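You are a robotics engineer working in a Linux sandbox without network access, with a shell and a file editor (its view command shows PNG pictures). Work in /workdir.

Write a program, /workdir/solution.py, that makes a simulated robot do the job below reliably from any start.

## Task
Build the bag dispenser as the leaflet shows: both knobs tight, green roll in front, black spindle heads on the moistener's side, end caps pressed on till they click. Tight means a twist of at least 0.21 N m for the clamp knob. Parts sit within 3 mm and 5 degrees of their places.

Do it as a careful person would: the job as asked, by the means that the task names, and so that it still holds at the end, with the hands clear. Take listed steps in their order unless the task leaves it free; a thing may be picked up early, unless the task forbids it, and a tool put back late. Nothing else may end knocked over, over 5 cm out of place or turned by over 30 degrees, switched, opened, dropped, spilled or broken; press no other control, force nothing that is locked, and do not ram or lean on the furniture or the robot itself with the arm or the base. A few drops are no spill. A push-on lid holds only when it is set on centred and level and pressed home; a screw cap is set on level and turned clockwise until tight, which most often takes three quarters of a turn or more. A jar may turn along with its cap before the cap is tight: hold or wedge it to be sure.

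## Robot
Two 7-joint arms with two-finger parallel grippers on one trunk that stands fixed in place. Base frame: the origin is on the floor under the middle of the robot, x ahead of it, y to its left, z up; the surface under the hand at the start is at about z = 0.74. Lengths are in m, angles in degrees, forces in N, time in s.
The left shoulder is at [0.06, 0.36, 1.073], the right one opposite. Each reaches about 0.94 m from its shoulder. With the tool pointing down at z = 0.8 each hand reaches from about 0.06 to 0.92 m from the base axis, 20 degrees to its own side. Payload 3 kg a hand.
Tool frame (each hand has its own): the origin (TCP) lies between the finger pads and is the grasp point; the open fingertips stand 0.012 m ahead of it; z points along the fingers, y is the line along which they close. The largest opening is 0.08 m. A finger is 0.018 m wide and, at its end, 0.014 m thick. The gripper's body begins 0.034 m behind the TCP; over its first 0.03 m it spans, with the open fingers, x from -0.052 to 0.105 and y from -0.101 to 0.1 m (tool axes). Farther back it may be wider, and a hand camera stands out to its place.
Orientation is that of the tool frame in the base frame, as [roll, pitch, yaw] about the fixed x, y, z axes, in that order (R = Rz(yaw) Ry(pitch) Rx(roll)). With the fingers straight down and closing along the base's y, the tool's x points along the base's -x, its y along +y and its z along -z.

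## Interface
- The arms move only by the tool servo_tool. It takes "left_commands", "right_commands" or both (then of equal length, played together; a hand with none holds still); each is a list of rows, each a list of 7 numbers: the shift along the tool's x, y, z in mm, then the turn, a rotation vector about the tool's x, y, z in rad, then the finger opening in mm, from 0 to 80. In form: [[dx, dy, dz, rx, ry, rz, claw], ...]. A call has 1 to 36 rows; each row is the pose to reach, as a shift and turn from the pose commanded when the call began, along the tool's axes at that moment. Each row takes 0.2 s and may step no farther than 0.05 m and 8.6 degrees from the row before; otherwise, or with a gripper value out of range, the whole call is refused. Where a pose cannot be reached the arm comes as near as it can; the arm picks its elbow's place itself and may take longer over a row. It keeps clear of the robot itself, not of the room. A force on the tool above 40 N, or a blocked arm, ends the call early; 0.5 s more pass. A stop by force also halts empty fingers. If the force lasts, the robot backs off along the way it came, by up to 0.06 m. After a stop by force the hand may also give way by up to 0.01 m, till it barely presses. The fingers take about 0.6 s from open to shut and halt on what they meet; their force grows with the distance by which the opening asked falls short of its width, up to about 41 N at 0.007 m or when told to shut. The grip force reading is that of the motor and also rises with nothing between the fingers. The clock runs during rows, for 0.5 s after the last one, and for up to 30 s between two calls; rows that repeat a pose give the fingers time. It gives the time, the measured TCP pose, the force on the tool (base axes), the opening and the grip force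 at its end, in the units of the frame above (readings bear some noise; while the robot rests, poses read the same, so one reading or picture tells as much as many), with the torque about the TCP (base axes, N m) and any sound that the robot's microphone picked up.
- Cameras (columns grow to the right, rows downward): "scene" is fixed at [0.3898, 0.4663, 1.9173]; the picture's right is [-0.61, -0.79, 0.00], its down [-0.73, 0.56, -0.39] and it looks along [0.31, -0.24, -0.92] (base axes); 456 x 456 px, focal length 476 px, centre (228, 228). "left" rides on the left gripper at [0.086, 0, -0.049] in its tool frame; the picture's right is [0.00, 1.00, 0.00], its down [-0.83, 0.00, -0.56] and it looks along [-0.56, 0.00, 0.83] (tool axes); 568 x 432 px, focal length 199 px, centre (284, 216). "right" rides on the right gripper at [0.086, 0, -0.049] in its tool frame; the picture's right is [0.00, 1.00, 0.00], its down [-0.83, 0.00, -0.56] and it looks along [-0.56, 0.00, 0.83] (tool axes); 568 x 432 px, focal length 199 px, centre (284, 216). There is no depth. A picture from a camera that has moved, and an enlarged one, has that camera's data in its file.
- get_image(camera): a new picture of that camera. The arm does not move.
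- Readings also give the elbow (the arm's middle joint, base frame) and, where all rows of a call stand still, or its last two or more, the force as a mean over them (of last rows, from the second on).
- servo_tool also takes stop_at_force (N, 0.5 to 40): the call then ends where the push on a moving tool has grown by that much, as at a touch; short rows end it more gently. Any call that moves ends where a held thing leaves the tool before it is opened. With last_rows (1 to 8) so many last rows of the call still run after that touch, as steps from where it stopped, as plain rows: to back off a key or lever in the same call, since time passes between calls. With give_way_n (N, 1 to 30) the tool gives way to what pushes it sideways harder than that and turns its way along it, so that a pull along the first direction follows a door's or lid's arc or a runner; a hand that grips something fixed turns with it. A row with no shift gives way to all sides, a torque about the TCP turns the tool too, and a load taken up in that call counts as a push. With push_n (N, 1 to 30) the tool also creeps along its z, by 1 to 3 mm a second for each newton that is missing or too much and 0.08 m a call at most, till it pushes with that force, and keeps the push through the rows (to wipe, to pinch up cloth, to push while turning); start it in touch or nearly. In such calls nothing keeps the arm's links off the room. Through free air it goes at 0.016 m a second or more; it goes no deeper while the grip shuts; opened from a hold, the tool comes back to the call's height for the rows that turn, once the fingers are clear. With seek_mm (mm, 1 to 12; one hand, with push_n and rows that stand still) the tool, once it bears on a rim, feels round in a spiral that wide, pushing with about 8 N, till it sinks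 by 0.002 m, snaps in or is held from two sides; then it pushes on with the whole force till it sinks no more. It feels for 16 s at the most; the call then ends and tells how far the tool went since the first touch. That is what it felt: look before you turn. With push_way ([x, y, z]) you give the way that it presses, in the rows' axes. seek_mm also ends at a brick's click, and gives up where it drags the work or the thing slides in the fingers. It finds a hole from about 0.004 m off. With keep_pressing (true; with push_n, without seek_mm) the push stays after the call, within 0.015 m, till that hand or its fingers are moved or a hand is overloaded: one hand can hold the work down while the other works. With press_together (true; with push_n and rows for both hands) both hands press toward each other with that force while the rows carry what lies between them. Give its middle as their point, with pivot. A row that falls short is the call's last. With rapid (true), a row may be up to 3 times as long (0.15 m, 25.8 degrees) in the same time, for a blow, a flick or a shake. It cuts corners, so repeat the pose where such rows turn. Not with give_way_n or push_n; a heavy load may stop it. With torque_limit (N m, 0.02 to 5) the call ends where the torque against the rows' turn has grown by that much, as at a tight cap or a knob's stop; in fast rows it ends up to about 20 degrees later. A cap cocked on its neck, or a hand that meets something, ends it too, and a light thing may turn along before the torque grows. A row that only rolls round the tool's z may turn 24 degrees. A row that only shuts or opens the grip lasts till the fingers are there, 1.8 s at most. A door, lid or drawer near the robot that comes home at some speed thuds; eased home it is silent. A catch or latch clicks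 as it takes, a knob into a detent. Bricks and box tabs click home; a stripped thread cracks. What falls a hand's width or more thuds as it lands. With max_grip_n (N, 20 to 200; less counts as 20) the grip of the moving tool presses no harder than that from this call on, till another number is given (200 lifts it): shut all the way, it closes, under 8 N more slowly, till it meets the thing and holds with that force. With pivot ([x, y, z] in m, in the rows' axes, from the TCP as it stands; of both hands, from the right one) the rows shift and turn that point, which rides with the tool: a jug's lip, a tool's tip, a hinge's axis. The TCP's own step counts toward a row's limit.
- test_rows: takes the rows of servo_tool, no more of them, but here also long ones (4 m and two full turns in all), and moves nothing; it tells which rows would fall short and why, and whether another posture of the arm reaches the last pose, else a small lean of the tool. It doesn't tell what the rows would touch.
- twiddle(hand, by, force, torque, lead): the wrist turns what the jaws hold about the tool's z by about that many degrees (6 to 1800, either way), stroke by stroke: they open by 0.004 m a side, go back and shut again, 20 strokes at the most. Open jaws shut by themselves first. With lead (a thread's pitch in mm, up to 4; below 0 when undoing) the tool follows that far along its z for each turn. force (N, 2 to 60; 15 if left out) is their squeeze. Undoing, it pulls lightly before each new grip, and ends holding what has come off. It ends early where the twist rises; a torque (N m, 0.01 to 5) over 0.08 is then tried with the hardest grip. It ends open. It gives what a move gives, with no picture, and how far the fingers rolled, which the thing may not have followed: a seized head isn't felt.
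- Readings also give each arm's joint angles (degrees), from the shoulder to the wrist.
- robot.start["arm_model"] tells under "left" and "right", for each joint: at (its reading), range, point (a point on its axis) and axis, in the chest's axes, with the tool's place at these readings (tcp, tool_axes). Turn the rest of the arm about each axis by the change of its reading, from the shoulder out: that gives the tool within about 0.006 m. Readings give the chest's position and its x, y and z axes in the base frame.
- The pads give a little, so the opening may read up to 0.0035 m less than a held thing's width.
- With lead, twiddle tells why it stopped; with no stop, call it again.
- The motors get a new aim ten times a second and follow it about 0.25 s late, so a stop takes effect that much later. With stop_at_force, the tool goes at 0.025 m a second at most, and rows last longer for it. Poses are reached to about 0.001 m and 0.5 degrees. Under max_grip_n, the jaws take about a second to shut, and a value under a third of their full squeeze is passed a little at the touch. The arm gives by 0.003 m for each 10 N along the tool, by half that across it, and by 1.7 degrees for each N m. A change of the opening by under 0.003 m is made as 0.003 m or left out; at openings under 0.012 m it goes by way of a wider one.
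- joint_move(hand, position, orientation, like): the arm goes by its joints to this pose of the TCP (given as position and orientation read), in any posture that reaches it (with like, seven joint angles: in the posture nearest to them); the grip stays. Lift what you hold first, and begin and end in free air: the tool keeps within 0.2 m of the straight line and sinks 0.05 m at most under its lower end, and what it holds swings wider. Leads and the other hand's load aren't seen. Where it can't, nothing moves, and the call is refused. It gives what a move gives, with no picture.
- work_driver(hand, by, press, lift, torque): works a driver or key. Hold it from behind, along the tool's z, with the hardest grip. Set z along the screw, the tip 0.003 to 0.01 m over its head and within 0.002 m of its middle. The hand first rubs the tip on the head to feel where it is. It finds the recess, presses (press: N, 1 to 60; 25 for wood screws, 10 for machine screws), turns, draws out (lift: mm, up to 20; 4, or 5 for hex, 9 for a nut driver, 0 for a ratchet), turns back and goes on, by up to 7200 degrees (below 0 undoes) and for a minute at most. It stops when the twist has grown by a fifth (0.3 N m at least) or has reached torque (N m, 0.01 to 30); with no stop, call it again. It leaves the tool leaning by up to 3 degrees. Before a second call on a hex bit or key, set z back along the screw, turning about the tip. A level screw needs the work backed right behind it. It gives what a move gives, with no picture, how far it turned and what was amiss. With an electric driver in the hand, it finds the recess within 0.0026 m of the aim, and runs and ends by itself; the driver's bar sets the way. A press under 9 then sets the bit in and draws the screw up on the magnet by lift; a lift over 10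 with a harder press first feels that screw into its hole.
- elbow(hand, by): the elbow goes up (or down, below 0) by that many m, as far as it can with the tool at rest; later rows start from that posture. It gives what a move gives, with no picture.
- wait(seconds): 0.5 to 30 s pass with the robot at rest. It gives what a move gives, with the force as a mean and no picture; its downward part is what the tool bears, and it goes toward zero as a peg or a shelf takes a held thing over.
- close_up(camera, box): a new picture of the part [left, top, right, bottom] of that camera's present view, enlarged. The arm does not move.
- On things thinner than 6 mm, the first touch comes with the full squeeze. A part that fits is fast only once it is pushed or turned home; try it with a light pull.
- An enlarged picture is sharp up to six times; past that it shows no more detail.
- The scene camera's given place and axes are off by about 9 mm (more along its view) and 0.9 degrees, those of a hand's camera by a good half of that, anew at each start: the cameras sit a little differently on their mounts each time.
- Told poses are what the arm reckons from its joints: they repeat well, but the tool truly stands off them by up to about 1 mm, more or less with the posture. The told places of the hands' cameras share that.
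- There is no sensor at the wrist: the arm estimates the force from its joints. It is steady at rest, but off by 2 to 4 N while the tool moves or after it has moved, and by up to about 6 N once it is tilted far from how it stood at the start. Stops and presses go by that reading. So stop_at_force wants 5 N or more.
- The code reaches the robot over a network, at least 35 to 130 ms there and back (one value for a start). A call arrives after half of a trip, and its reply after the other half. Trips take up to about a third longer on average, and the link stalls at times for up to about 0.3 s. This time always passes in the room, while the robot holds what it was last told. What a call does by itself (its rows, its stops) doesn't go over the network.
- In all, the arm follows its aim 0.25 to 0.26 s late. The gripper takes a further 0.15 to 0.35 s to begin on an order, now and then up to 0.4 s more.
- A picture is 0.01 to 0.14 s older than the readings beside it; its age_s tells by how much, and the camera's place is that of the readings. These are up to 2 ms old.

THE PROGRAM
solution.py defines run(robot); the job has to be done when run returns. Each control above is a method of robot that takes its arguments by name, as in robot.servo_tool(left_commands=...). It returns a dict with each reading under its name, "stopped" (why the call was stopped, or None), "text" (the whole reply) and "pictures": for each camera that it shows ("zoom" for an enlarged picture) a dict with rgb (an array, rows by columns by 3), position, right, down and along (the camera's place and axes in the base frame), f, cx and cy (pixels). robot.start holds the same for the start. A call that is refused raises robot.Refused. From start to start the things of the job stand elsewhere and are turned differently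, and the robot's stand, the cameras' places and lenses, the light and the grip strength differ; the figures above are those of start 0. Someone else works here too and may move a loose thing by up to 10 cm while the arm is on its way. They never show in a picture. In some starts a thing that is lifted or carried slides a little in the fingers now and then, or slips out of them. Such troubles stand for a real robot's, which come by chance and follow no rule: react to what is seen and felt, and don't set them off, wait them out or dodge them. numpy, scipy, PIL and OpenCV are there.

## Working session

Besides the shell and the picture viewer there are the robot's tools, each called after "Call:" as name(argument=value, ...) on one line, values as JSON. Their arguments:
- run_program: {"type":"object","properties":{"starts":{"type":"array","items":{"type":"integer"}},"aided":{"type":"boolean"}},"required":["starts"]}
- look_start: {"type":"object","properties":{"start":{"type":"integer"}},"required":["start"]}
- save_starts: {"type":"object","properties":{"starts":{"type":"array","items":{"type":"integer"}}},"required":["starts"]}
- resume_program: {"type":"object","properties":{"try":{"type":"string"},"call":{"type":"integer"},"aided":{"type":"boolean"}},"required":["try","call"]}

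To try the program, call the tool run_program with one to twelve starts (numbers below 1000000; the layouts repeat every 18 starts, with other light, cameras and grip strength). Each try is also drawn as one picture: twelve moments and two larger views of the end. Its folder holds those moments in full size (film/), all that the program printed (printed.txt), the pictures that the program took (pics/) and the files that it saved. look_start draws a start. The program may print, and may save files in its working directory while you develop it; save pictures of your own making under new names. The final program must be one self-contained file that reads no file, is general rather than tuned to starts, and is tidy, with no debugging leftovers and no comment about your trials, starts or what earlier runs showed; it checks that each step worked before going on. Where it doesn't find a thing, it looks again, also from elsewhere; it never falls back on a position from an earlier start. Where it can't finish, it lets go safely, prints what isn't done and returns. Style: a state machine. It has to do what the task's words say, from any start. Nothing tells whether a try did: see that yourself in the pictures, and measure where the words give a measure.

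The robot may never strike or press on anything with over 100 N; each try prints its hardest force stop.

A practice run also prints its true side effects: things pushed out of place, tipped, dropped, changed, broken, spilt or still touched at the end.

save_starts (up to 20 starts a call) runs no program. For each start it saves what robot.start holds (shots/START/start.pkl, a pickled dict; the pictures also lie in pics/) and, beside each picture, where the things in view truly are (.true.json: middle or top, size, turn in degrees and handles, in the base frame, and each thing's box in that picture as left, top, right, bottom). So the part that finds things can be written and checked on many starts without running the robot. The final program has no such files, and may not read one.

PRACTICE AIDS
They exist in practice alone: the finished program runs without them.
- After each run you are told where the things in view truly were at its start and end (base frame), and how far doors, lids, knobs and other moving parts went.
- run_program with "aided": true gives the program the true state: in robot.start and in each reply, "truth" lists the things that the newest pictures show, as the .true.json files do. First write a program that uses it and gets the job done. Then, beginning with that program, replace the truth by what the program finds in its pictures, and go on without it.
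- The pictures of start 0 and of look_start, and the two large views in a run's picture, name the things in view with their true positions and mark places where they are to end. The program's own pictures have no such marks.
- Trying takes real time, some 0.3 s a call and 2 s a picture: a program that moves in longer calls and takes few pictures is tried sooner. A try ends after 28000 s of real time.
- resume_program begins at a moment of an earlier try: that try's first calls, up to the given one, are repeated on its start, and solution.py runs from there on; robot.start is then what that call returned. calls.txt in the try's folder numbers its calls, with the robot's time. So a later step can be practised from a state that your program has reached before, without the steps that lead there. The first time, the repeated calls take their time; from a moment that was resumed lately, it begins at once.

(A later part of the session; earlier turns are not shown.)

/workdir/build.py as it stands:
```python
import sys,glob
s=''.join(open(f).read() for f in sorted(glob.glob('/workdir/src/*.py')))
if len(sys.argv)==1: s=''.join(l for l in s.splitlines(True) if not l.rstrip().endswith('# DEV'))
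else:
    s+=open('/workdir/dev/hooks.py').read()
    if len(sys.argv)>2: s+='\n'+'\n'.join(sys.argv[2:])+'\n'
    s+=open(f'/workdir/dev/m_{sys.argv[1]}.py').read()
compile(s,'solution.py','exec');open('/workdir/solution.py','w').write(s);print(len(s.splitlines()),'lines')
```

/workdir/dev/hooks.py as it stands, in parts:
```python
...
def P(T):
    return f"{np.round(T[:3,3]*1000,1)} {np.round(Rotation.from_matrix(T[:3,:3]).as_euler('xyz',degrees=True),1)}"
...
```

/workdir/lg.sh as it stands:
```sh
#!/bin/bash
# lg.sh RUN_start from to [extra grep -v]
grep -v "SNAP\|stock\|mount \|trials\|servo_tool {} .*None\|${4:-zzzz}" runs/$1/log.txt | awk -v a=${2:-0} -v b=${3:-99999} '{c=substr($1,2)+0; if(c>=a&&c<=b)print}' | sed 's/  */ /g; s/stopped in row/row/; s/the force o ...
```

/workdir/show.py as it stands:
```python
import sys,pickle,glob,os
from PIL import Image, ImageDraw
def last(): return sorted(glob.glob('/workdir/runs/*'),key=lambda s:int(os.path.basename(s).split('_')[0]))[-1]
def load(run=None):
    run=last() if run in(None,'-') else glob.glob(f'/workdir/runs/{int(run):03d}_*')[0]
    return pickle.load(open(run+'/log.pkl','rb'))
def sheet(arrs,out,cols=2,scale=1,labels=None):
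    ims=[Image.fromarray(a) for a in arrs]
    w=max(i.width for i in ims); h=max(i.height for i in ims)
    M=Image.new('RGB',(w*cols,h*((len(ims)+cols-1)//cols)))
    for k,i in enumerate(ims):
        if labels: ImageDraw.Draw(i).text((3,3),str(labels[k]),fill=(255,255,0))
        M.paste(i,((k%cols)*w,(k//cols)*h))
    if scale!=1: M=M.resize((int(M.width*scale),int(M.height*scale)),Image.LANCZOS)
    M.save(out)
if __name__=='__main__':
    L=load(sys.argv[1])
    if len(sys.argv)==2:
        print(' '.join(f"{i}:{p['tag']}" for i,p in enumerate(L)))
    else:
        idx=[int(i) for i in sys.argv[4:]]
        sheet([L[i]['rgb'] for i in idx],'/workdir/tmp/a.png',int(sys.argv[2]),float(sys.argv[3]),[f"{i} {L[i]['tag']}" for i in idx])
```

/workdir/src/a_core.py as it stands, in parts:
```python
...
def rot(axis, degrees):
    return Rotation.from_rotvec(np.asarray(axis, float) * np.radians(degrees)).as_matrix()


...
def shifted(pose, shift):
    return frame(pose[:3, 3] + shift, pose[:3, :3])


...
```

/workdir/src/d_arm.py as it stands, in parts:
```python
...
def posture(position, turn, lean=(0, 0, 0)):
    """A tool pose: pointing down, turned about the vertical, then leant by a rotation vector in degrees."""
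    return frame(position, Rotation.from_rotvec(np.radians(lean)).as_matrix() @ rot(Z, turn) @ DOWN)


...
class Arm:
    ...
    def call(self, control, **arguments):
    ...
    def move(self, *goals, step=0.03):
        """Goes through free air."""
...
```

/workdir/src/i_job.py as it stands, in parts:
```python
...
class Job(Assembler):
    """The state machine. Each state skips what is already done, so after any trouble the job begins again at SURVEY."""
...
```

```bash
cd /workdir && W=210 ./lg.sh 045_start92 602 670; echo ...; W=210 ./lg.sh 045_start92 1059 1230 "STATE\|trials" | cut -c1-190
```

```text
[602 1242s v160] sight base 0.57 [0.53 0.42 0.17] [-0.06 -0.13 -0.02] green roll 0.81 [-0.01 0.38 3.06] [0. -0.07 -0.13]
[602 1242s v160] STATE PLATES
[604 1248s v161] measure left plate block 0.88 [0.32 -0.06 0. ] [0. 0. -0.18]
[604 1248s v161] slide -85.0 38 [893.2 570.8 778. ] [180. 38. 152.6]
[608 1256s v162] measure left plate block 0.92 [0.3 0.97 0. ] [0. 0. -0.04]
[608 1256s v162] take notice plate left [841.9 563.3 813. ] [-180. -12. 62.5] [717.3 103.1 870.2] [-179.9 -11.9 90.8]
[610 1261s v163] measure left notice plate 0.93 [-0.27 1.91 0. ] [0. 0. 0.19]
[617 1270s v164] measure left notice plate held 0.87 [0.36 -0.16 -0.47] [-0.11 -0.41 -0.03]
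[620 1275s v166] sight base 0.67 [-0.86 -0.15 0.05] [-0.14 0.07 -0.02] notice plate 0.87 [0.55 -0.07 0.22] [-0.03 -0.36 -0.16]
[626 1280s v168] sight base 0.65 [-0. -0.22 -0.06] [-0.09 0.03 -0.02] notice plate 0.88 [0.55 -0.05 0.3 ] [-0.02 -0.34 -0.03]
[631 1288s v168] left servo_tool {'stop_at_force': 8} [717.9 103.9 891.1] [-179.9 -12.5 91. ] F [-0.9 -2.7 -1.3] M [0.27 -0.03 0.06] w 5.0 35.4 | row 10 (left hand): touch
[631 1288s v168] short [0.69 0.14 21.91]
[632 1296s v168] left servo_tool {'push_n': 10, 'seek_mm': 3, 'push_way': [-0.21643961393810288, 0.0017039571147396682, 0.9762945201364576]} [714.5 94.9 875.2] [178.3 -20.7 92.8] F [-1.5 -0.8 0.7] M [-0.03 0.02
[632 1296s v168] short [-2.71 -8.86 6.01]
[635 1298s v170] sight base 0.65 [0.43 -0.18 -0.02] [-0.06 0.01 -0.06] notice plate 0.91 [-0.23 -0.11 0.45] [-0.05 0.02 -0.01]
[641 1304s v172] sight base 0.66 [-0.4 0.32 0.07] [-0.06 0.05 0.05] notice plate 0.90 [-0.16 0.11 0.07] [0.09 0.02 -0.01]
[646 1311s v172] left servo_tool {'stop_at_force': 8} [717.8 102.5 891.4] [180. -13. 90.7] F [-0.8 -0.3 0.7] M [-0.05 0.02 0.19] w 5.0 36.1 | row 9 (left hand): touch
[646 1311s v172] short [0.45 -0.83 22.56]
[647 1328s v172] left servo_tool {'push_n': 10, 'seek_mm': 3, 'push_way': [-0.22495105434386498, 9.71445146547012e-17, 0.974370064785235]} [717.3 103.3 890.5] [179.8 -12.8 94.5] F [0.4 -0.7 6.1] M [0.01 -0.29 0
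[647 1328s v172] short [-0.05 -0.03 21.66]
[648 1330s v172] missed [-1.09 -2.05 4.71] [0.03 0.19 0.97] chest axes: [[1.0, 0.0, -0.0001], [0.0, 1.0, 0.0], [0.0001, 0.0, 1.0]]
[651 1331s v174] sight base 0.66 [0.22 -0.46 -0.38] [-0.04 0.04 0.02] notice plate 0.90 [1.12 0.09 -0.43] [0.05 -1.02 -0.02]
[657 1336s v176] sight base 0.68 [-0.2 0.38 -0.08] [-0.06 0.08 -0.03] notice plate 0.90 [0.18 -0.07 0.1 ] [-0.05 -0.13 0.02]
[662 1344s v176] left servo_tool {'stop_at_force': 8} [717.9 103.2 891.1] [180. -14.1 91. ] F [-0.6 -2. 0.2] M [0.21 -0.04 0.11] w 5.0 35.9 | row 9 (left hand): touch
[662 1344s v176] short [0.69 -0.05 22.67]
[663 1361s v176] left servo_tool {'push_n': 10, 'seek_mm': 3, 'push_way': [-0.24361501178602252, -1.249000902703301e-16, 0.9698720152847469]} [717. 103.7 890.2] [180. -13.8 93.2] F [1.7 0.3 6.3] M [0.06 -0.35 0
[663 1361s v176] short [-0.21 0.45 21.77]
[664 1362s v176] TROUBLE PLATES the notice plate does not go into its place
[664 1362s v176] STATE RECOVER
[666 1367s v177] measure left notice plate held 0.89 [0.88 -0.02 -0.64] [-0.02 -0.89 0.09]
...
[1059 2065s v304] sight base 0.58 [0.24 0.18 0.23] [0.02 -0.1 0. ] green roll 0.81 [0.05 0.44 0.3 ] [-0. -0.12 0.02]
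[1059 2065s v304] take notice plate left [844. 561.7 813. ] [-180. -12. 62.7] [716.7 103.4 870.3] [180. -11.9 90.8]
[1061 2070s v305] measure left notice plate 0.97 [0.15 0.12 0. ] [0. 0. -0.24]
[1065 2076s v306] measure left notice plate held 0.85 [-0.37 0.18 -0.46] [0.08 0.18 0.07]
[1068 2081s v308] sight base 0.73 [-0.31 0.04 -0.26] [-0.1 0.06 -0.01] notice plate 0.87 [1.64 -0.38 0.25] [-0.23 -0.79 -0.23]
[1074 2086s v310] sight base 0.70 [0.35 -0.04 0.06] [-0.07 -0.04 -0.04] notice plate 0.89 [0.82 -0.06 0.57] [-0.01 -0.38 -0.03]
[1079 2093s v310] left servo_tool {'stop_at_force': 8} [717.6 104.1 890.8] [-179.8 -12.9 91. ] F [-0.1 -1.5 0.7] M [0.13 -0.25 0.34] w 5.0 35.7 | row 10 (left hand): touch
[1079 2093s v310] short [0.55 -0.06 21.66]
[1080 2101s v310] left servo_tool {'push_n': 10, 'seek_mm': 3, 'push_way': [-0.22325011601095135, 0.003402551542008664, 0.974755255612454]} [714.6 95.8 875.2] [178.4 -20.4 92.5] F [-1.1 -1.3
[1080 2101s v310] short [-2.45 -8.36 6.06]
[1083 2103s v312] sight base 0.67 [-0.39 0.26 0.02] [-0.05 0.06 -0. ] notice plate 0.89 [-0.28 -0.15 0.71] [-0.08 0.29 -0.02]
[1089 2108s v314] sight base 0.67 [0.19 -0.48 -0.27] [-0.08 -0.02 -0.05] notice plate 0.90 [0.14 0.12 0.12] [0.09 -0.19 -0.01]
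[1094 2118s v314] left servo_tool {'stop_at_force': 8} [716.7 103.8 871.2] [179.8 -13. 90.6] F [-0.5 -2.4 1.1] M [-0.05 -0.07 0.22] w 5.0 36.2 | row 22 (left hand): touch
[1094 2118s v314] short [-0.19 -0.41 3.2 ]
[1098 2121s v316] sight base 0.68 [-0.2 0.17 -0.12] [-0.15 0. 0.15] notice plate 0.84 [-0.29 0.16 0.76] [0.01 -0.03 -0.22]
[1098 2121s v316] left notice plate [0.07 -0.09 0.7 ]
[1098 2121s v316] take tongue bar left [794.2 588.2 778. ] [180. 0. 62.4] [573. 101.5 835.1] [-179.8 -0. 90.8]
[1100 2128s v317] measure left tongue bar 0.65 [0.78 -2.07 0. ] [0. 0. 0.11]
[1107 2137s v318] measure left tongue bar held 0.8 [-1.09 -0.09 0.59] [-0.18 0.67 -0.04]
[1110 2142s v320] sight base 0.64 [-0.03 -0.45 0.05] [-0.25 -0.01 -0.21] tongue bar 0.81 [-0.39 -0.13 0.7 ] [-0.11 -0.22 -0.05]
[1116 2148s v322] sight base 0.62 [0.23 -0.51 0.1 ] [-0.23 -0.08 -0.16] tongue bar 0.81 [-0.51 -0.03 0.44] [0.03 0.3 0.02]
[1121 2155s v322] left servo_tool {'stop_at_force': 8} [573.2 100. 854.4] [180. 0.8 90.7] F [0.4 -1.5 1.3] M [-0.09 0.12 0.28] w 5.0 36.2 | row 10 (left hand): touch
[1121 2155s v322] short [1.07 -0.29 20.3 ]
[1122 2161s v322] left servo_tool {'push_n': 10, 'seek_mm': 3, 'push_way': [0.013962180339145269, 1.231653667943533e-16, 0.9999025240093039]} [572.3 99.6 834.8] [179.5 0.2 90.8] F [-0.6 -1.1
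[1122 2161s v322] short [0.17 -0.69 0.7 ]
[1126 2164s v324] sight base 0.71 [0.32 0.12 -0.5 ] [-0.59 -0.19 0.24] tongue bar 0.57 [0.16 0.19 0.48] [0.1 0.01 0.17]
[1126 2164s v324] left tongue bar [-0.34 -0.34 0.64]
[1128 2171s v325] measure left plate block 0.54 [-0.11 -1.05 0. ] [0. 0. -0.41]
[1128 2171s v325] slide 81.70467183167156 32 [772. 634.3 759. ] [180. 32. 152.]
[1132 2179s v326] measure left plate block 0.55 [0.48 0.66 0. ] [0. 0. -0.15]
[1132 2179s v326] take moistener right [840.6 -245.8 763. ] [180. 12. -165.] [583.7 15.4 771.5] [179.6 11.5 -119.4]
[1134 2185s v327] measure right moistener 0.52 [-0.22 -0.39 0. ] [0. 0. -0.]
[1141 2194s v328] measure right moistener held 0.57 [2.45 0.78 -0.98] [0.36 -1.35 0.01]
[1144 2199s v330] sight base 0.60 [-0.42 2.13 0.18] [0.11 0.05 -0.22] moistener 0.57 [-0.76 -0.11 0.22] [-0.09 0.79 0.01]
[1147 2201s v332] sight base 0.58 [-0.25 -0.09 0.01] [0.11 0.03 0.03] moistener 0.48 [0.29 0.07 -0.1 ] [-0.14 -0.35 0.01]
[1152 2209s v332] right servo_tool {'stop_at_force': 8} [583.9 15.6 771.3] [179.5 11.1 -119.8] F [2.8 -0.7 1.9] M [0.11 0.32 0.14] w 38.6 36.3 | row 9 (right hand): touch
[1152 2209s v332] short [-0.06 1.06 -0.45]
[1156 2212s v334] sight base 0.72 [0.24 -1.14 -0.16] [0. -0.18 0.43] moistener 0.56 [0.53 -0.93 -0.37] [-0.12 -0.09 -0. ]
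[1156 2212s v334] left moistener [-0.15 -0.69 -0.72]
[1162 2232s v336] final cheek 0.55 [-0.72 -0.39 0.07]
[1162 2232s v336] final cheek 0.59 [0.19 0.23 -0.05]
[1162 2232s v336] final knob 0.59 [0.07 0.2 -0.58]
[1162 2232s v336] final knob 0.73 [0.29 -0.29 -0.6 ]
[1162 2232s v336] final red roll 0.61 [1.4 -0.61 0.45]
[1162 2232s v336] final spindle 0.57 [0.32 0.04 -0.61]
[1162 2232s v336] final end cap 0.83 [-0.31 -0.52 2.33]
[1162 2232s v336] final green roll 0.58 [-0.63 0.58 2.9 ]
[1162 2232s v336] TROUBLE INSPECT the green roll is not where it was thought to be
[1185 2290s v347] reclaim green roll 0.3587065223075449 [0.14 0.14 1.37]
[1192 2317s v349] final cheek 0.53 [-0.5 -0.28 0.12]
[1192 2317s v349] final cheek 0.63 [-0. 0.28 -0.22]
[1192 2317s v349] final knob 0.63 [-0.42 0.05 -0.11]
[1192 2317s v349] final knob 0.88 [0.23 -0.45 -0.33]
[1192 2317s v349] final red roll 0.59 [1.82 -0.55 0.38]
[1192 2317s v349] final spindle 0.73 [0.43 -0.15 -0.87]
[1192 2317s v349] final end cap 0.78 [0.09 -0.37 1.18]
[1192 2317s v349] final green roll 0.59 [0.29 0.08 1.11]
[1192 2317s v349] final spindle 0.47 [0.92 0.53 -1.52]
[1192 2317s v349] final end cap 0.79 [0.24 0.24 3.05]
[1192 2317s v349] TROUBLE INSPECT the end cap is not where it was thought to be
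[1215 2378s v360] reclaim end cap 0.6829335480337556 [1.65 -0.07 0.19]
[1222 2405s v362] final cheek 0.58 [-0.52 -0.5 0.13]
[1222 2405s v362] final cheek 0.57 [0.07 0.09 -0.3 ]
[1222 2405s v362] final knob 0.46 [-0.61 -0.07 0.28]
[1222 2405s v362] final knob 0.86 [0.22 -0.46 -0.61]
[1222 2405s v362] final red roll 0.61 [1.94 -0.56 0.35]
[1222 2405s v362] final spindle 0.62 [0.42 -0.23 -0.66]
[1222 2405s v362] final end cap 0.78 [0.14 -0.33 1.16]
[1222 2405s v362] final green roll 0.48 [0.24 -0.04 0.75]
[1222 2405s v362] final spindle 0.46 [0.77 -0.67 -0.82]
[1222 2405s v362] final end cap 0.81 [0.83 0. 1.8 ]
[1222 2405s v362] final notice plate 0.91 [-0.1 0.23 -0.23]
[1222 2405s v362] final tongue bar 0.72 [0.91 0.3 0.3 ]
[1222 2405s v362] final moistener 0.51 [-0.13 -0.91 0.05]
```

```bash
cd /workdir && for r in runs/039* runs/04[0-5]*; do awk -v r=$(basename $r) '/ take /{k=$5" "$6} /short/{ if(k ~ /notice|tongue|cheek|moist|knob/){ $1="";$2="";$3="";$4=""; s[r" "k]=s[r" "k] $0}} END{for(i in s)print i, s[i]}' $r/log.txt 2>/dev/null; done | sed 's/  */ /g' | sort -k2,3 | cut -c1-200 | grep -v "knob\|moist" ; python3 off.py 45.92 2 1.3 166 167 174 175
```

```text
040_start36 cheek left [-0. -0.14 -0.17]
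041_start47 cheek left [-0.15 -0.45 -0.2 ]
041_start48 cheek left [-0.48 0.13 0.17]
041_start49 cheek left [ 0.3 0.42 -0.32]
045_start90 cheek left [ 0.18 0.13 -0.22]
045_start91 cheek left [ 0.32 -0.3 0.04]
045_start92 cheek left [0.04 0.37 0.02]
045_start93 cheek left [ 0.78 -0.23 -0.54]
040_start36 cheek right [ 0.69 0.67 -0.59]
041_start47 cheek right [ 0.06 -0.3 -0.41]
041_start48 cheek right [-0.05 0.21 -0.27]
041_start49 cheek right [-0.35 -0.15 -0.62]
045_start90 cheek right [ 0.19 -0.55 -0.8 ]
045_start91 cheek right [ 0.78 0.41 -0.49]
045_start92 cheek right [-0.25 -0.01 -0.56]
045_start93 cheek right [-0.03 0.44 -0.34]
039_start25 notice plate [-0.07 -0.42 2.14] [-2.47 -1.32 2.14] [-0.08 -0.51 21.87] [ 0.02 -0.41 2.47] [0.04 0.07 1.81]
041_start48 notice plate [-0.64 -0.87 19.18] [ 0.36 -0.77 -0.22]
041_start49 notice plate [ 0.31 0.11 19.88] [-0.99 -0.99 -0.32]
045_start91 notice plate [-0.26 -0.55 1.68]
045_start92 notice plate [ 0.69 0.14 21.91] [-2.71 -8.86 6.01] [ 0.45 -0.83 22.56] [-0.05 -0.03 21.66] [ 0.69 -0.05 22.67] [-0.21 0.45 21.77] [ 0.94 -0.18 21.7 ] [-1.36 -8.88 5.8 ] [-0.16 -0.17 22.56]
039_start25 tongue bar [ 0.46 -0.67 23.93] [ 1.16 -2.67 17.23] [ 0.62 -0.66 3.69] [-0.28 0.64 3.69] [-0.26 -0.5 21.84] [0.54 0.4 3.74]
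041_start48 tongue bar [ 0.11 -0.26 15.74] [ 0.31 -0.46 -0.56]
041_start49 tongue bar [ 0.23 -0.69 0.43]
045_start91 tongue bar [-0.34 -0.29 20.61] [ 1.26 -0.49 0.21]
045_start92 tongue bar [ 1.07 -0.29 20.3 ] [ 0.17 -0.69 0.7 ]
```

View /workdir/tmp/a.png

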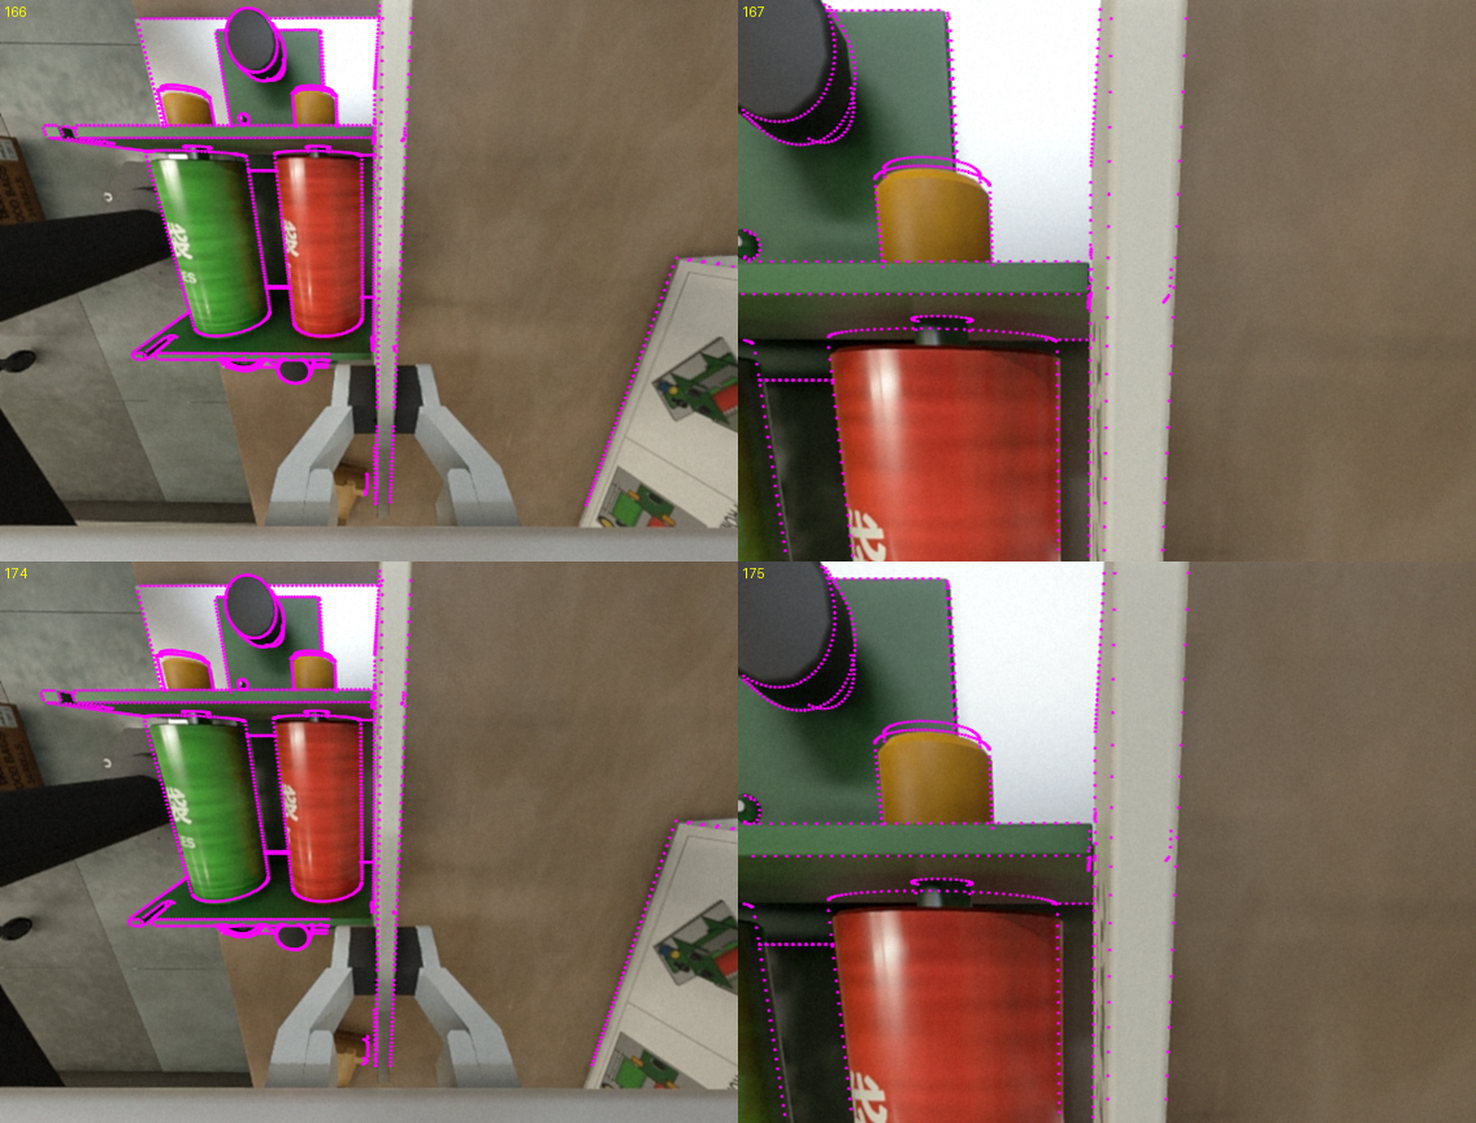

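```bash
cd /workdir && grep -n "SLIP\|TROUBLE" runs/045_start93/log.txt | cut -c1-150 | head -12; n=$(grep -n "SLIP end cap" runs/045_start93/log.txt | head -1 | cut -d: -f1); sed -n "$((n-4)),$((n+45))p" runs/045_start93/log.txt | grep -v "SNAP\|mount " | sed 's/  */ /g' | cut -c1-170; ls runs/045_start93/s
```

```text
230:[614 1320s v160]    SLIP end cap stopped in row 9 (left hand): the held thing left the tool; the commanded pose is now the measured one 0.0 [630.6
231:[614 1320s v160] TROUBLE CAPS the end cap has slipped in the fingers
269:[643 1403s v171] TROUBLE CAPS there is no place to which a hand can bring the end cap
305:[663 1478s v179] TROUBLE CAPS there is no place to which a hand can bring the end cap
341:[681 1549s v187] TROUBLE CAPS there is no place to which a hand can bring the end cap
377:[699 1620s v195] TROUBLE CAPS there is no place to which a hand can bring the end cap
413:[717 1691s v203] TROUBLE CAPS there is no place to which a hand can bring the end cap
449:[735 1762s v211] TROUBLE CAPS there is no place to which a hand can bring the end cap
485:[753 1833s v219] TROUBLE CAPS there is no place to which a hand can bring the end cap
[608 1309s v158] trials end cap [0.75 0.41]
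[608 1309s v158] measure left end cap held 0.75 [ 0.11 -0.35 -0.48] [-0.1 -0.06 0.11]
[612 1316s v160] sight base 0.65 [-2.37 -0.28 -0.19] [ 0.09 0. -0.1 ]
[614 1320s v160] right servo_tool {'stop_at_force': 6} [627.3 -22.7 798.3] [-179.6 -0.1 -90.6] F [-0.4 -1.6 -1.1] M [ 0.13 -0.18 -0.08] w 0.0 29.5 | stopped in row 6 (rig
[614 1320s v160] SLIP end cap stopped in row 9 (left hand): the held thing left the tool; the commanded pose is now the measured one 0.0 [630.6 278.6 815.3] [ 0. 0.2 -87.
[614 1320s v160] TROUBLE CAPS the end cap has slipped in the fingers
[614 1320s v160] STATE RECOVER
[620 1340s v160] STATE SURVEY
[637 1376s v168] trials plate block [0.71 0.71]
[637 1376s v168] trials end cap [0. 0. 0.]
[643 1403s v171] trials end cap [0.48 0.43 0.34 0.53 0.48 0.31 0.46 0.4 0.37 0.54 0.43 0.35 0.45 0.41]
[643 1403s v171] examine end cap 0.54 [815.7 338.7 752. ] [ 0.1 -0.7 -85. ]
[643 1403s v171] stock leaflet [1067.8 -81.2 875.2] [988.7 -86. 742. ] [-0. 30. 3.5] 0.64
[643 1403s v171] stock base [665. 71. 753.8] [665. 71. 739.8] [ 0.1 0. -90.7] 0.8
[643 1403s v171] stock cheek [663.8 -20. 790.3] [664.2 8.5 747.8] [ 0.1 0. -90.7] 0.69
[643 1403s v171] stock cheek [666. 162. 790.3] [665.7 133.5 747.8] [-0.1 -0. 89.3] 0.63
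[643 1403s v171] stock knob [663.7 -44. 768.3] [663.6 -44. 752.8] [ 0.1 0. -90.7] 0.8
[643 1403s v171] stock knob [666.5 186. 768.3] [666.4 186. 752.8] [ 0.1 0. -90.7] 0.75
[643 1403s v171] stock spindle [700.9 68.3 795.9] [700.1 5.6 795.9] [-0.1 -0. 89.3] 0.67
[643 1403s v171] stock red roll [700.8 70.6 791.9] [700.9 70.6 791.9] [ 0.1 0. -90.7] 0.6
[643 1403s v171] stock spindle [628.9 69.2 795.8] [628.1 6.5 795.8] [-0.1 -0. 89.3] 0.6
[643 1403s v171] stock green roll [628.8 71.5 791.8] [628.9 71.5 791.8] [ 0.1 0. -90.7] 0.62
[643 1403s v171] stock end cap [701.9 147.7 796.6] [701.9 147.7 796.6] [ 0.1 0.1 -90.8] 0.66
[643 1403s v171] stock plate block [833.1 437.9 750. ] [833.1 437.9 740. ] [ 0. 0. -90.] 0.71
[643 1403s v171] stock notice plate [861.1 437.9 785.5] [861.1 437.9 748. ] [ 0. 0. -90.] 0.71
[643 1403s v171] stock tongue bar [805.1 437.8 771. ] [805.1 437.8 748. ] [ 0. 0. -90.] 0.53
[643 1403s v171] stock moistener [ 861.7 -380.3 756.2] [ 861.7 -380.3 740. ] [0. 0. 0.] 0.48
[643 1403s v171] stock spindle rest [ 678.2 -315.7 754. ] [ 678.2 -315.7 740. ] [ 0. 0. 60.4] 0.52
[643 1403s v171] stock end cap [815.7 338.7 751.5] [815.7 338.7 751.5] [ 0. 0. -85.] 0.54
[643 1403s v171] STATE BASE
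[643 1403s v171] STATE CHEEKS
[643 1403s v171] STATE KNOBS
[643 1403s v171] STATE ROLLS
[643 1403s v171] STATE CAPS
[643 1403s v171] TROUBLE CAPS there is no place to which a hand can bring the end cap
[643 1403s v171] STATE RECOVER
[646 1441s v171] STATE SURVEY
[663 1478s v179] trials base [0.8 0.23]
[663 1478s v179] trials plate block [0.73 0.72]
18.pkl
186.pkl
243.pkl
431.pkl
549.pkl
614.pkl
620.pkl
643.pkl
646.pkl
663.pkl
664.pkl
681.pkl
682.pkl
699.pkl
700.pkl
717.pkl
718.pkl
735.pkl
736.pkl
753.pkl
754.pkl
```

```bash
cd /workdir && cat dev/m_x.py; cut -c1-420 runs/046_start90/log.txt | head -30; cat dev/m_drop.py | head -50; cat ed.py
```

```text
def run(robot):
    w = Job(robot); L, R = w.left, w.right
    along = rot(Z, -94.3) @ X
    def state(tag, r):
        rows = R.rows([shifted(R.pose, -along * 0.01 * k) for k in range(1, 26)], R.pose); 
        for row in rows: row[6] = 0
        t = robot.test_rows(right_commands=rows)
        print(tag, 'L', np.round(r['left_joint angles']), np.round(r['left_elbow'], 2), 'R', np.round(r['right_joint angles']), np.round(r['right_elbow'], 2), P(R.pose)[:22], '|', t['text'][:130].replace('\n', ' '))
    r = robot.start; state('start', r)
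    for hand, by in (('left', -.03), ('left', -.03), ('left', -.05), ('left', .11), ('right', -.03), ('right', -.05), ('right', .15), ('left', .1)):
        try: r = L.call('elbow', hand=hand, by=by); state((hand, by), r)
        except Trouble as t: print(hand, by, t)
[1 1383s v0]     left elbow {'hand': 'left', 'by': -0.03} [691.2 114.  800.6] [-179.8   12.7   86.6] F [ 0.8  0.3 -1.8] M [ 0.09  0.18 -0.08] w 51.2 49.5 | None {}
[2 1384s v0]     left elbow {'hand': 'left', 'by': -0.03} [691.1 114.  800.3] [-179.8   12.7   86.6] F [ 0.5  0.2 -2.5] M [0.06 0.08 0.07] w 51.2 50.0 | None {}
[3 1385s v0]     left elbow {'hand': 'left', 'by': -0.05} [691.4 114.4 800.3] [-179.8   12.7   86.6] F [ 1.   0.2 -1.8] M [0.06 0.1  0.05] w 51.2 49.5 | None {}
[4 1387s v0]     left elbow {'hand': 'left', 'by': 0.11} [691.4 113.9 801. ] [-179.8   12.7   86.5] F [ 0.2 -0.2 -2.1] M [ 0.17  0.1  -0.03] w 51.2 49.1 | None {}
[5 1388s v0]     left elbow {'hand': 'right', 'by': -0.03} [691.1 113.9 800.4] [-179.8   12.7   86.6] F [ 0.5  0.  -2.2] M [ 0.12  0.11 -0.03] w 51.2 50.2 | None {}
[6 1390s v0]     left elbow {'hand': 'right', 'by': -0.05} [691.1 114.  800.4] [-179.8   12.7   86.6] F [ 0.4 -0.1 -2.2] M [ 0.14  0.1  -0.03] w 51.2 49.5 | None {}
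[7 1392s v0]     left elbow {'hand': 'right', 'by': 0.15} [691.1 113.7 800.4] [-179.8   12.7   86.6] F [ 0.4 -0.1 -2.3] M [ 0.15  0.12 -0.03] w 51.2 49.3 | None {'right hand out of reach, approached as far as the arm can': 'row 1'}
[8 1393s v0]     left elbow {'hand': 'left', 'by': 0.1} [691.3 113.8 800.7] [-179.8   12.7   86.6] F [ 0.8 -1.  -2.3] M [ 0.19  0.09 -0.02] w 51.2 49.8 | None {'left hand out of reach, approached as far as the arm can': 'row 1'}
def drop(w, part, high, rng, tilt=0):
    target = shifted(part.pose, np.r_[(np.array([.7, .1]) - part.pose[:2, 3]) * .3, .1])
    plan = w.take(part, target)
    if not plan: log('noplan', part.kind.name); return
    arm = plan.arm; part = arm.load
    spot = next(w.free_spots(part, shifted(w.lying(part.kind, part.pose), np.r_[(np.array([.72, .1]) - part.pose[:2, 3]) * .2, 0])), part.pose)
    a = rng.random() * 6.28; way = np.array([np.cos(a) * .5, np.sin(a), 0])
    w.visit(arm, shifted(arm.pose, np.r_[spot[:2, 3] - part.pose[:2, 3], .05] - .06 * way))
    arm.let_go(); claw = min(80, arm.opening / MM + 8)
    rows = []
    for k in range(6):
        arm.claw = claw if k >= 1 else 0
        rows += arm.rows([shifted(arm.pose, way * .018 * (k + 1) * high)], arm.pose)
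    arm.call('servo_tool', **{arm.name + '_commands': rows})
    log('dropped', part.kind.name, high, P(part.pose))
    part.pose = shifted(part.pose, -(.035 + .05 * high) * Z + way * .06 * high)
    arm.move(shifted(arm.pose, .06 * Z))
    if part.kind in SLOTS: part.pose = flat(*part.pose[:2, 3], heading(part.pose[:3, 0])) @ part.kind.falls[0][0] @ drawn(0, 0, -20)
    return [part]
def run(robot):
    w = Job(robot); w.on_survey(); snap(w, 'start')
    rng = np.random.default_rng(int(abs(robot.start['left_position'][0]) * 1e4))
    gone = []
    for kind in (NOTICE, TONGUE, KNOB, CAP, MOISTENER, SPINDLE, CHEEK):
        for part in w.loose(kind)[:1 + (kind is KNOB)]:
            try: gone += drop(w, part, 1, rng) or []
            except Trouble as t:
                log('TROUBLE', t)
                for a in w.arms:
                    a.let_go()
                    try: w.release(a)
                    except Trouble: pass
    log('TOUR'); w.tour(); snap(w, 'end')
    for part in gone:
        log('ROUND', part.kind.name)
        r = part.shape.radius; part.shape.radius = r + .02
        try: w.look_round(part)
        except Trouble as t: log('TROUBLE', t)
        part.shape.radius = r
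def sub(p, *pairs):
    p='/workdir/'+p; s=open(p).read()
    for a,b in pairs:
        assert s.count(a)==1,(p,a,s.count(a))
        s=s.replace(a,b)
    open(p,'w').write(s)
def between(p, a, b, new):
    p='/workdir/'+p; s=open(p).read(); i=s.index(a); j=s.index(b,i) if b else len(s)
    open(p,'w').write(s[:i]+new+s[j:])
```

```bash
cd /workdir && cut -c1-330 runs/046_start90/printed.txt | head; W=330 ./lg.sh 045_start90 600 650 | tail -12
```

```text
start L [ 10.  43.  10.  99.   9.  36. -83.] [0.33 0.3  1.25] R [-120.  -53.  133.  102.   67.   51. -108.] [ 0.26 -0.14  1.22] [ 673.6 -136.8  800.4] | right hand would fall short: row 10, 11, 12, 13, 14, 15, 16, 17, 18, 19, 20, 21, 22, 23, 24, 25 (row 10: the arm would meet the ot
('left', -0.03) L [-14.  51.  37.  98. -25.  38. -62.] [0.35 0.38 1.22] R [-120.  -53.  133.  102.   67.   51. -108.] [ 0.26 -0.14  1.22] [ 673.8 -136.6  800.4] | right hand would fall short: row 15, 16, 17, 18, 19, 20, 21, 22, 23, 24, 25 (row 15: the arm would meet the other arm; short by 0.
('left', -0.03) L [-23.  59.  49.  97. -42.  44. -54.] [0.36 0.42 1.19] R [-120.  -53.  133.  102.   67.   51. -108.] [ 0.26 -0.14  1.22] [ 673.8 -136.5  800.4] | right hand would fall short: row 17, 18, 19, 20, 21, 22, 23, 24, 25 (row 17: the arm would meet the other arm; short by 0.01 m and
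('left', -0.05) L [-32.  72.  63.  95. -62.  54. -45.] [0.36 0.46 1.14] R [-120.  -53.  133.  102.   67.   51. -108.] [ 0.26 -0.14  1.22] [ 673.8 -136.5  800.3] | right hand would fall short: row 19, 20, 21, 22, 23, 24, 25 (row 19: the arm would meet the other arm; short by 0.009 m and 0.0 de
('left', 0.11) L [  3.  44.  18.  99.   0.  36. -78.] [0.34 0.32 1.24] R [-120.  -53.  133.  102.   67.   51. -108.] [ 0.26 -0.14  1.22] [ 673.7 -136.8  800.3] | right hand would fall short: row 10, 11, 12, 13, 14, 15, 16, 17, 18, 19, 20, 21, 22, 23, 24, 25 (row 10: the arm would meet the ot
('right', -0.03) L [  3.  44.  18.  99.  -0.  36. -78.] [0.33 0.32 1.24] R [-113.  -61.  122.  101.   76.   59. -110.] [ 0.24 -0.11  1.19] [ 674.  -136.5  800.7] | right hand would fall short: row 11, 12, 13, 14, 15, 16, 17, 18, 19, 20, 21, 22, 23, 24, 25 (row 11: the arm would meet the other 
('right', -0.05) L [  3.  44.  18.  99.  -0.  36. -78.] [0.33 0.32 1.24] R [-106.  -74.  110.  101.   89.   71. -112.] [ 0.22 -0.08  1.14] [ 673.6 -137.   800.8] | right hand would fall short: row 11, 12, 13, 14, 15, 16, 17, 18, 19, 20, 21, 22, 23, 24, 25 (row 11: the arm would meet the other 
('right', 0.15) L [  3.  44.  18.  99.  -0.  36. -78.] [0.33 0.32 1.24] R [-144.  -41.  162.  105.   40.   36.  -95.] [ 0.29 -0.23  1.26] [ 673.8 -136.6  800.9] | right hand would fall short: row 11, 12, 13, 14, 15, 16, 17, 18, 19, 20, 21, 22, 23, 24, 25 (row 11: the arm would meet the other 
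('left', 0.1) L [ 15.  43.   5.  99.  16.  37. -87.] [0.32 0.28 1.25] R [-144.  -41.  162.  105.   40.   36.  -96.] [ 0.29 -0.22  1.26] [ 673.5 -137.3  800.3] | right hand would fall short: row 9, 10, 11, 12, 13, 14, 15, 16, 17, 18, 19, 20, 21, 22, 23, 24, 25 (row 9: the arm would meet the 
[611 1387s v179] measure right spindle held 0.58 [0.98 0.28 -0.26] [0.04 -0.2 0.59]
[614 1390s v181] sight base 0.66 [-0.3 -0.42 -0.63] [0.01 0.01 0.34] spindle 0.81 [0.23 0.04 -0.08] [0.01 0.3 0.08]
[620 1395s v183] sight base 0.77 [0.24 -0.15 -0.69] [-0.02 0.02 0.03] spindle 0.84 [-0.4 0.01 0.11] [0. 0.08 -0.03]
[629 1410s v183] right servo_tool {'stop_at_force': 7} [680.5 -43.3 800.7] [-179.8 12.1 -95. ] F [-2. -1.3 -1.7] M [0.24 -0.27 -0.19] w 22.7 50.1 | None {'right hand out of reach, approached as far as the arm can': 'row 22 (row 22: the arm would meet the other arm; short by 0.004 m and 0.0 degrees)'}
[630 1410s v184] measure right spindle held 0.59 [1.18 0.05 -0.32] [-0.01 -0.35 0.29]
[633 1413s v186] sight base 0.65 [-0.22 0.34 -0.82] [-0.03 0.01 0. ] spindle 0.87 [-0.03 -0.01 0.05] [0. 0.17 -0.05]
[639 1418s v188] sight base 0.77 [0.18 -0.01 -0.67] [-0.02 0.01 -0.2 ] spindle 0.87 [-0.52 -0. 0.13] [0. 0.07 -0.04]
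[646 1430s v188] right servo_tool {'stop_at_force': 7} [680.9 -45.7 800.9] [-179.5 12.5 -95.1] F [-1.9 -2. -1.7] M [0.22 -0.25 0.04] w 22.7 50.3 | None {'right hand out of reach, approached as far as the arm can': 'row 22 (row 22: the arm would meet the other arm; short by 0.005 m and 0.0 degrees)'}
[647 1430s v189] measure right spindle held 0.66 [0.7 0.02 -0.33] [-0.02 0.15 0.33]
[648 1434s v189] TROUBLE ROLLS a spindle does not go through
[648 1434s v189] STATE RECOVER
[650 1437s v190] measure left red roll held 0.58 [-0.26 -0.08 -0.18] [-0.01 -0.25 0.1 ]
```

```bash
cd /workdir && cat > dev/m_x.py <<'E'
def run(robot):
    w = Job(robot); L, R = w.left, w.right
    L.claw = R.claw = 0
    along = rot(Z, -94.3) @ X
    def state(tag, r):
        rows = R.rows([shifted(R.pose, -along * 0.01 * k) for k in range(1, 26)], R.pose)
        t = robot.test_rows(right_commands=rows)
        print(tag, 'L', np.round(r['left_joint angles']), 'R', np.round(r['right_joint angles']), np.round(r['right_elbow'], 2), P(R.pose)[:22], '|', {k: str(v)[:40] + '..' + str(v)[-150:] for k, v in t.items() if k != 'text'})
    home = R.pose; up = shifted(home, [0, -.05, .2]); park = posture((.6, -.52, 1.0), 0)
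    R.move(shifted(home, [0, -.05, 0]), up, park)
    r = R.call('wait', seconds=.5); print(np.round(r['right_joint angles']))
    r = R.call('joint_move', hand='right', position=r['right_position'], orientation=r['right_orientation'], like=[-17, 10, 0, 115, 0, 55, -17]); print(np.round(r['right_joint angles']), r['time_s'], r['text'][-200:])
    R.move(up, shifted(home, [0, -.05, 0]), home)
    state('after', R.call('wait', seconds=.5))
    t = robot.test_rows(right_commands=R.rows([shifted(R.pose, .01 * Z)], R.pose)); print(t)
E
python3 build.py x
```

```text
2357 lines
```

Call:
resume_program(try="045_start90", call=609)

```text
start 90: the program ran to its end; ended at 1399 s after 7 calls; force stops 0; side effects: disp roll1 is still touched; disp spindle1 is still touched; picture: runs/047_start90/film.png
truly, at the start (base frame, m): dispenser base middle [0.756, 0.109, 0.754], turned -5.0 degrees; dispenser cheek middle [0.857, -0.126, 0.782], turned -49.0 degrees; dispenser cheek middle [0.913, 0.34, 0.782], turned 88.0 degrees; green produce roll middle [0.632, 0.389, 0.765], turned -177.0 degrees; roll spindle middle [0.664, -0.306, 0.766], turned -178.0 degrees; red produce roll middle [0.717, 0.39, 0.765], turned -164.0 degrees; roll spindle middle [0.724, -0.306, 0.766], turned -178.0 degrees; tongue bar middle [0.9, 0.507, 0.771], turned -102.0 degrees; notice plate middle [0.954, 0.496, 0.785], turned -102.0 degrees; finger moistener middle [0.816, -0.339, 0.756], turned -91.0 degrees; clamp knob middle [0.651, -0.091, 0.755], turned -1.0 degrees; clamp knob middle [0.704, -0.175, 0.755], turned -112.0 degrees; end cap middle [0.601, 0.556, 0.751], turned -156.0 degrees; end cap middle [0.823, 0.528, 0.751], turned -178.0 degrees; spindle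 rest middle [0.694, -0.294, 0.754], turned -90.0 degrees
truly, at the end (base frame, m): dispenser base middle [0.654, 0.097, 0.754], turned -94.0 degrees; dispenser cheek middle [0.648, 0.007, 0.79], turned -94.0 degrees; dispenser cheek middle [0.661, 0.188, 0.79], turned 86.0 degrees; green produce roll middle [0.632, 0.389, 0.765], turned -177.0 degrees; red produce roll middle [0.69, 0.093, 0.796], turned 176.0 degrees; roll spindle middle [0.679, -0.058, 0.796], turned -152.0 degrees; tongue bar middle [0.9, 0.507, 0.771], turned -102.0 degrees; notice plate middle [0.954, 0.496, 0.785], turned -102.0 degrees; finger moistener middle [0.816, -0.339, 0.756], turned -91.0 degrees; clamp knob middle [0.646, -0.018, 0.768], turned -26.0 degrees; clamp knob middle [0.663, 0.212, 0.768], turned -165.0 degrees; end cap middle [0.601, 0.556, 0.751], turned -156.0 degrees; end cap middle [0.823, 0.528, 0.751], turned -178.0 degrees; leaflet middle [1.115, -0.011, 0.873], turned -93.0 degrees
[-121.  -44.   94.  117.   48.   69.  -48.]
[-17.   7.   0. 120.  -0.  53. -16.] 1391.9 t angles: [-16.7, 7.1, 0.3, 120.4, -0.3, 52.8, -16.1]
right_elbow: [0.1759, -0.3941, 1.376]
chest position: [0.0001, 0.0, 1.0729]
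chest axes: [[1.0, 0.0, -0.0001], [0.0, 1.0, 0.0], [0.0001, 0.0, 1.0]]
after L [ 10.  43.  10.  99.   9.  36. -83.] R [  2.  40.  17. 107.   2.  29. -73.] [ 0.32 -0.32  1.26] [ 673.4 -136.1  801.8] | {'stopped': 'None..None', 'right hand would fall short': 'row 21, 22, 23, 24, 25 (row 21: the arm ..01 m and 0.0 degrees; no clear posture reaches the last pose from here; it does with the tool turned by [30.0, -2.0, 0.0] degrees about the base axes)', 'pictures': '{}..{}'}
{'stopped': None, 'text': 'every row is in reach', 'every row is in reach': '', 'pictures': {}}
```

```bash
cd /workdir && grep -h -B3 "SLIP\|left the tool" runs/0[2-4]*/log.txt | grep "SLIP\|take\|held" | sed 's/  */ /g; s/the held thing left the tool; the commanded pose is now the measured one/LEFT/' | cut -c1-150 | tail -40
```

```text
[588 976s v144] left servo_tool {} [659.6 159.8 982.2] [-179.9 0. 104.8] F [0.6 0.5 0.2] M [-0.07 0.13 -0.19] w 31.6 0.1 | stopped in row 1 (right han
[588 976s v144] TROUBLE RECOVER the left hand did not get there: stopped in row 1 (right hand): LEFT
[1225 2304s v341] measure left notice plate held 0.79 [-0.18 -0.06 -0. ] [ 0. -0.3 -0.03]
[1225 2304s v341] SLIP notice plate stopped in row 7 (left hand): LEFT 0.0 [805.7 472.7 849. ] [ 0. -0.1 -101.3]
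[608 1309s v158] measure left end cap held 0.75 [ 0.11 -0.35 -0.48] [-0.1 -0.06 0.11]
[614 1320s v160] SLIP end cap stopped in row 9 (left hand): LEFT 0.0 [630.6 278.6 815.3] [ 0. 0.2 -87.6]
```

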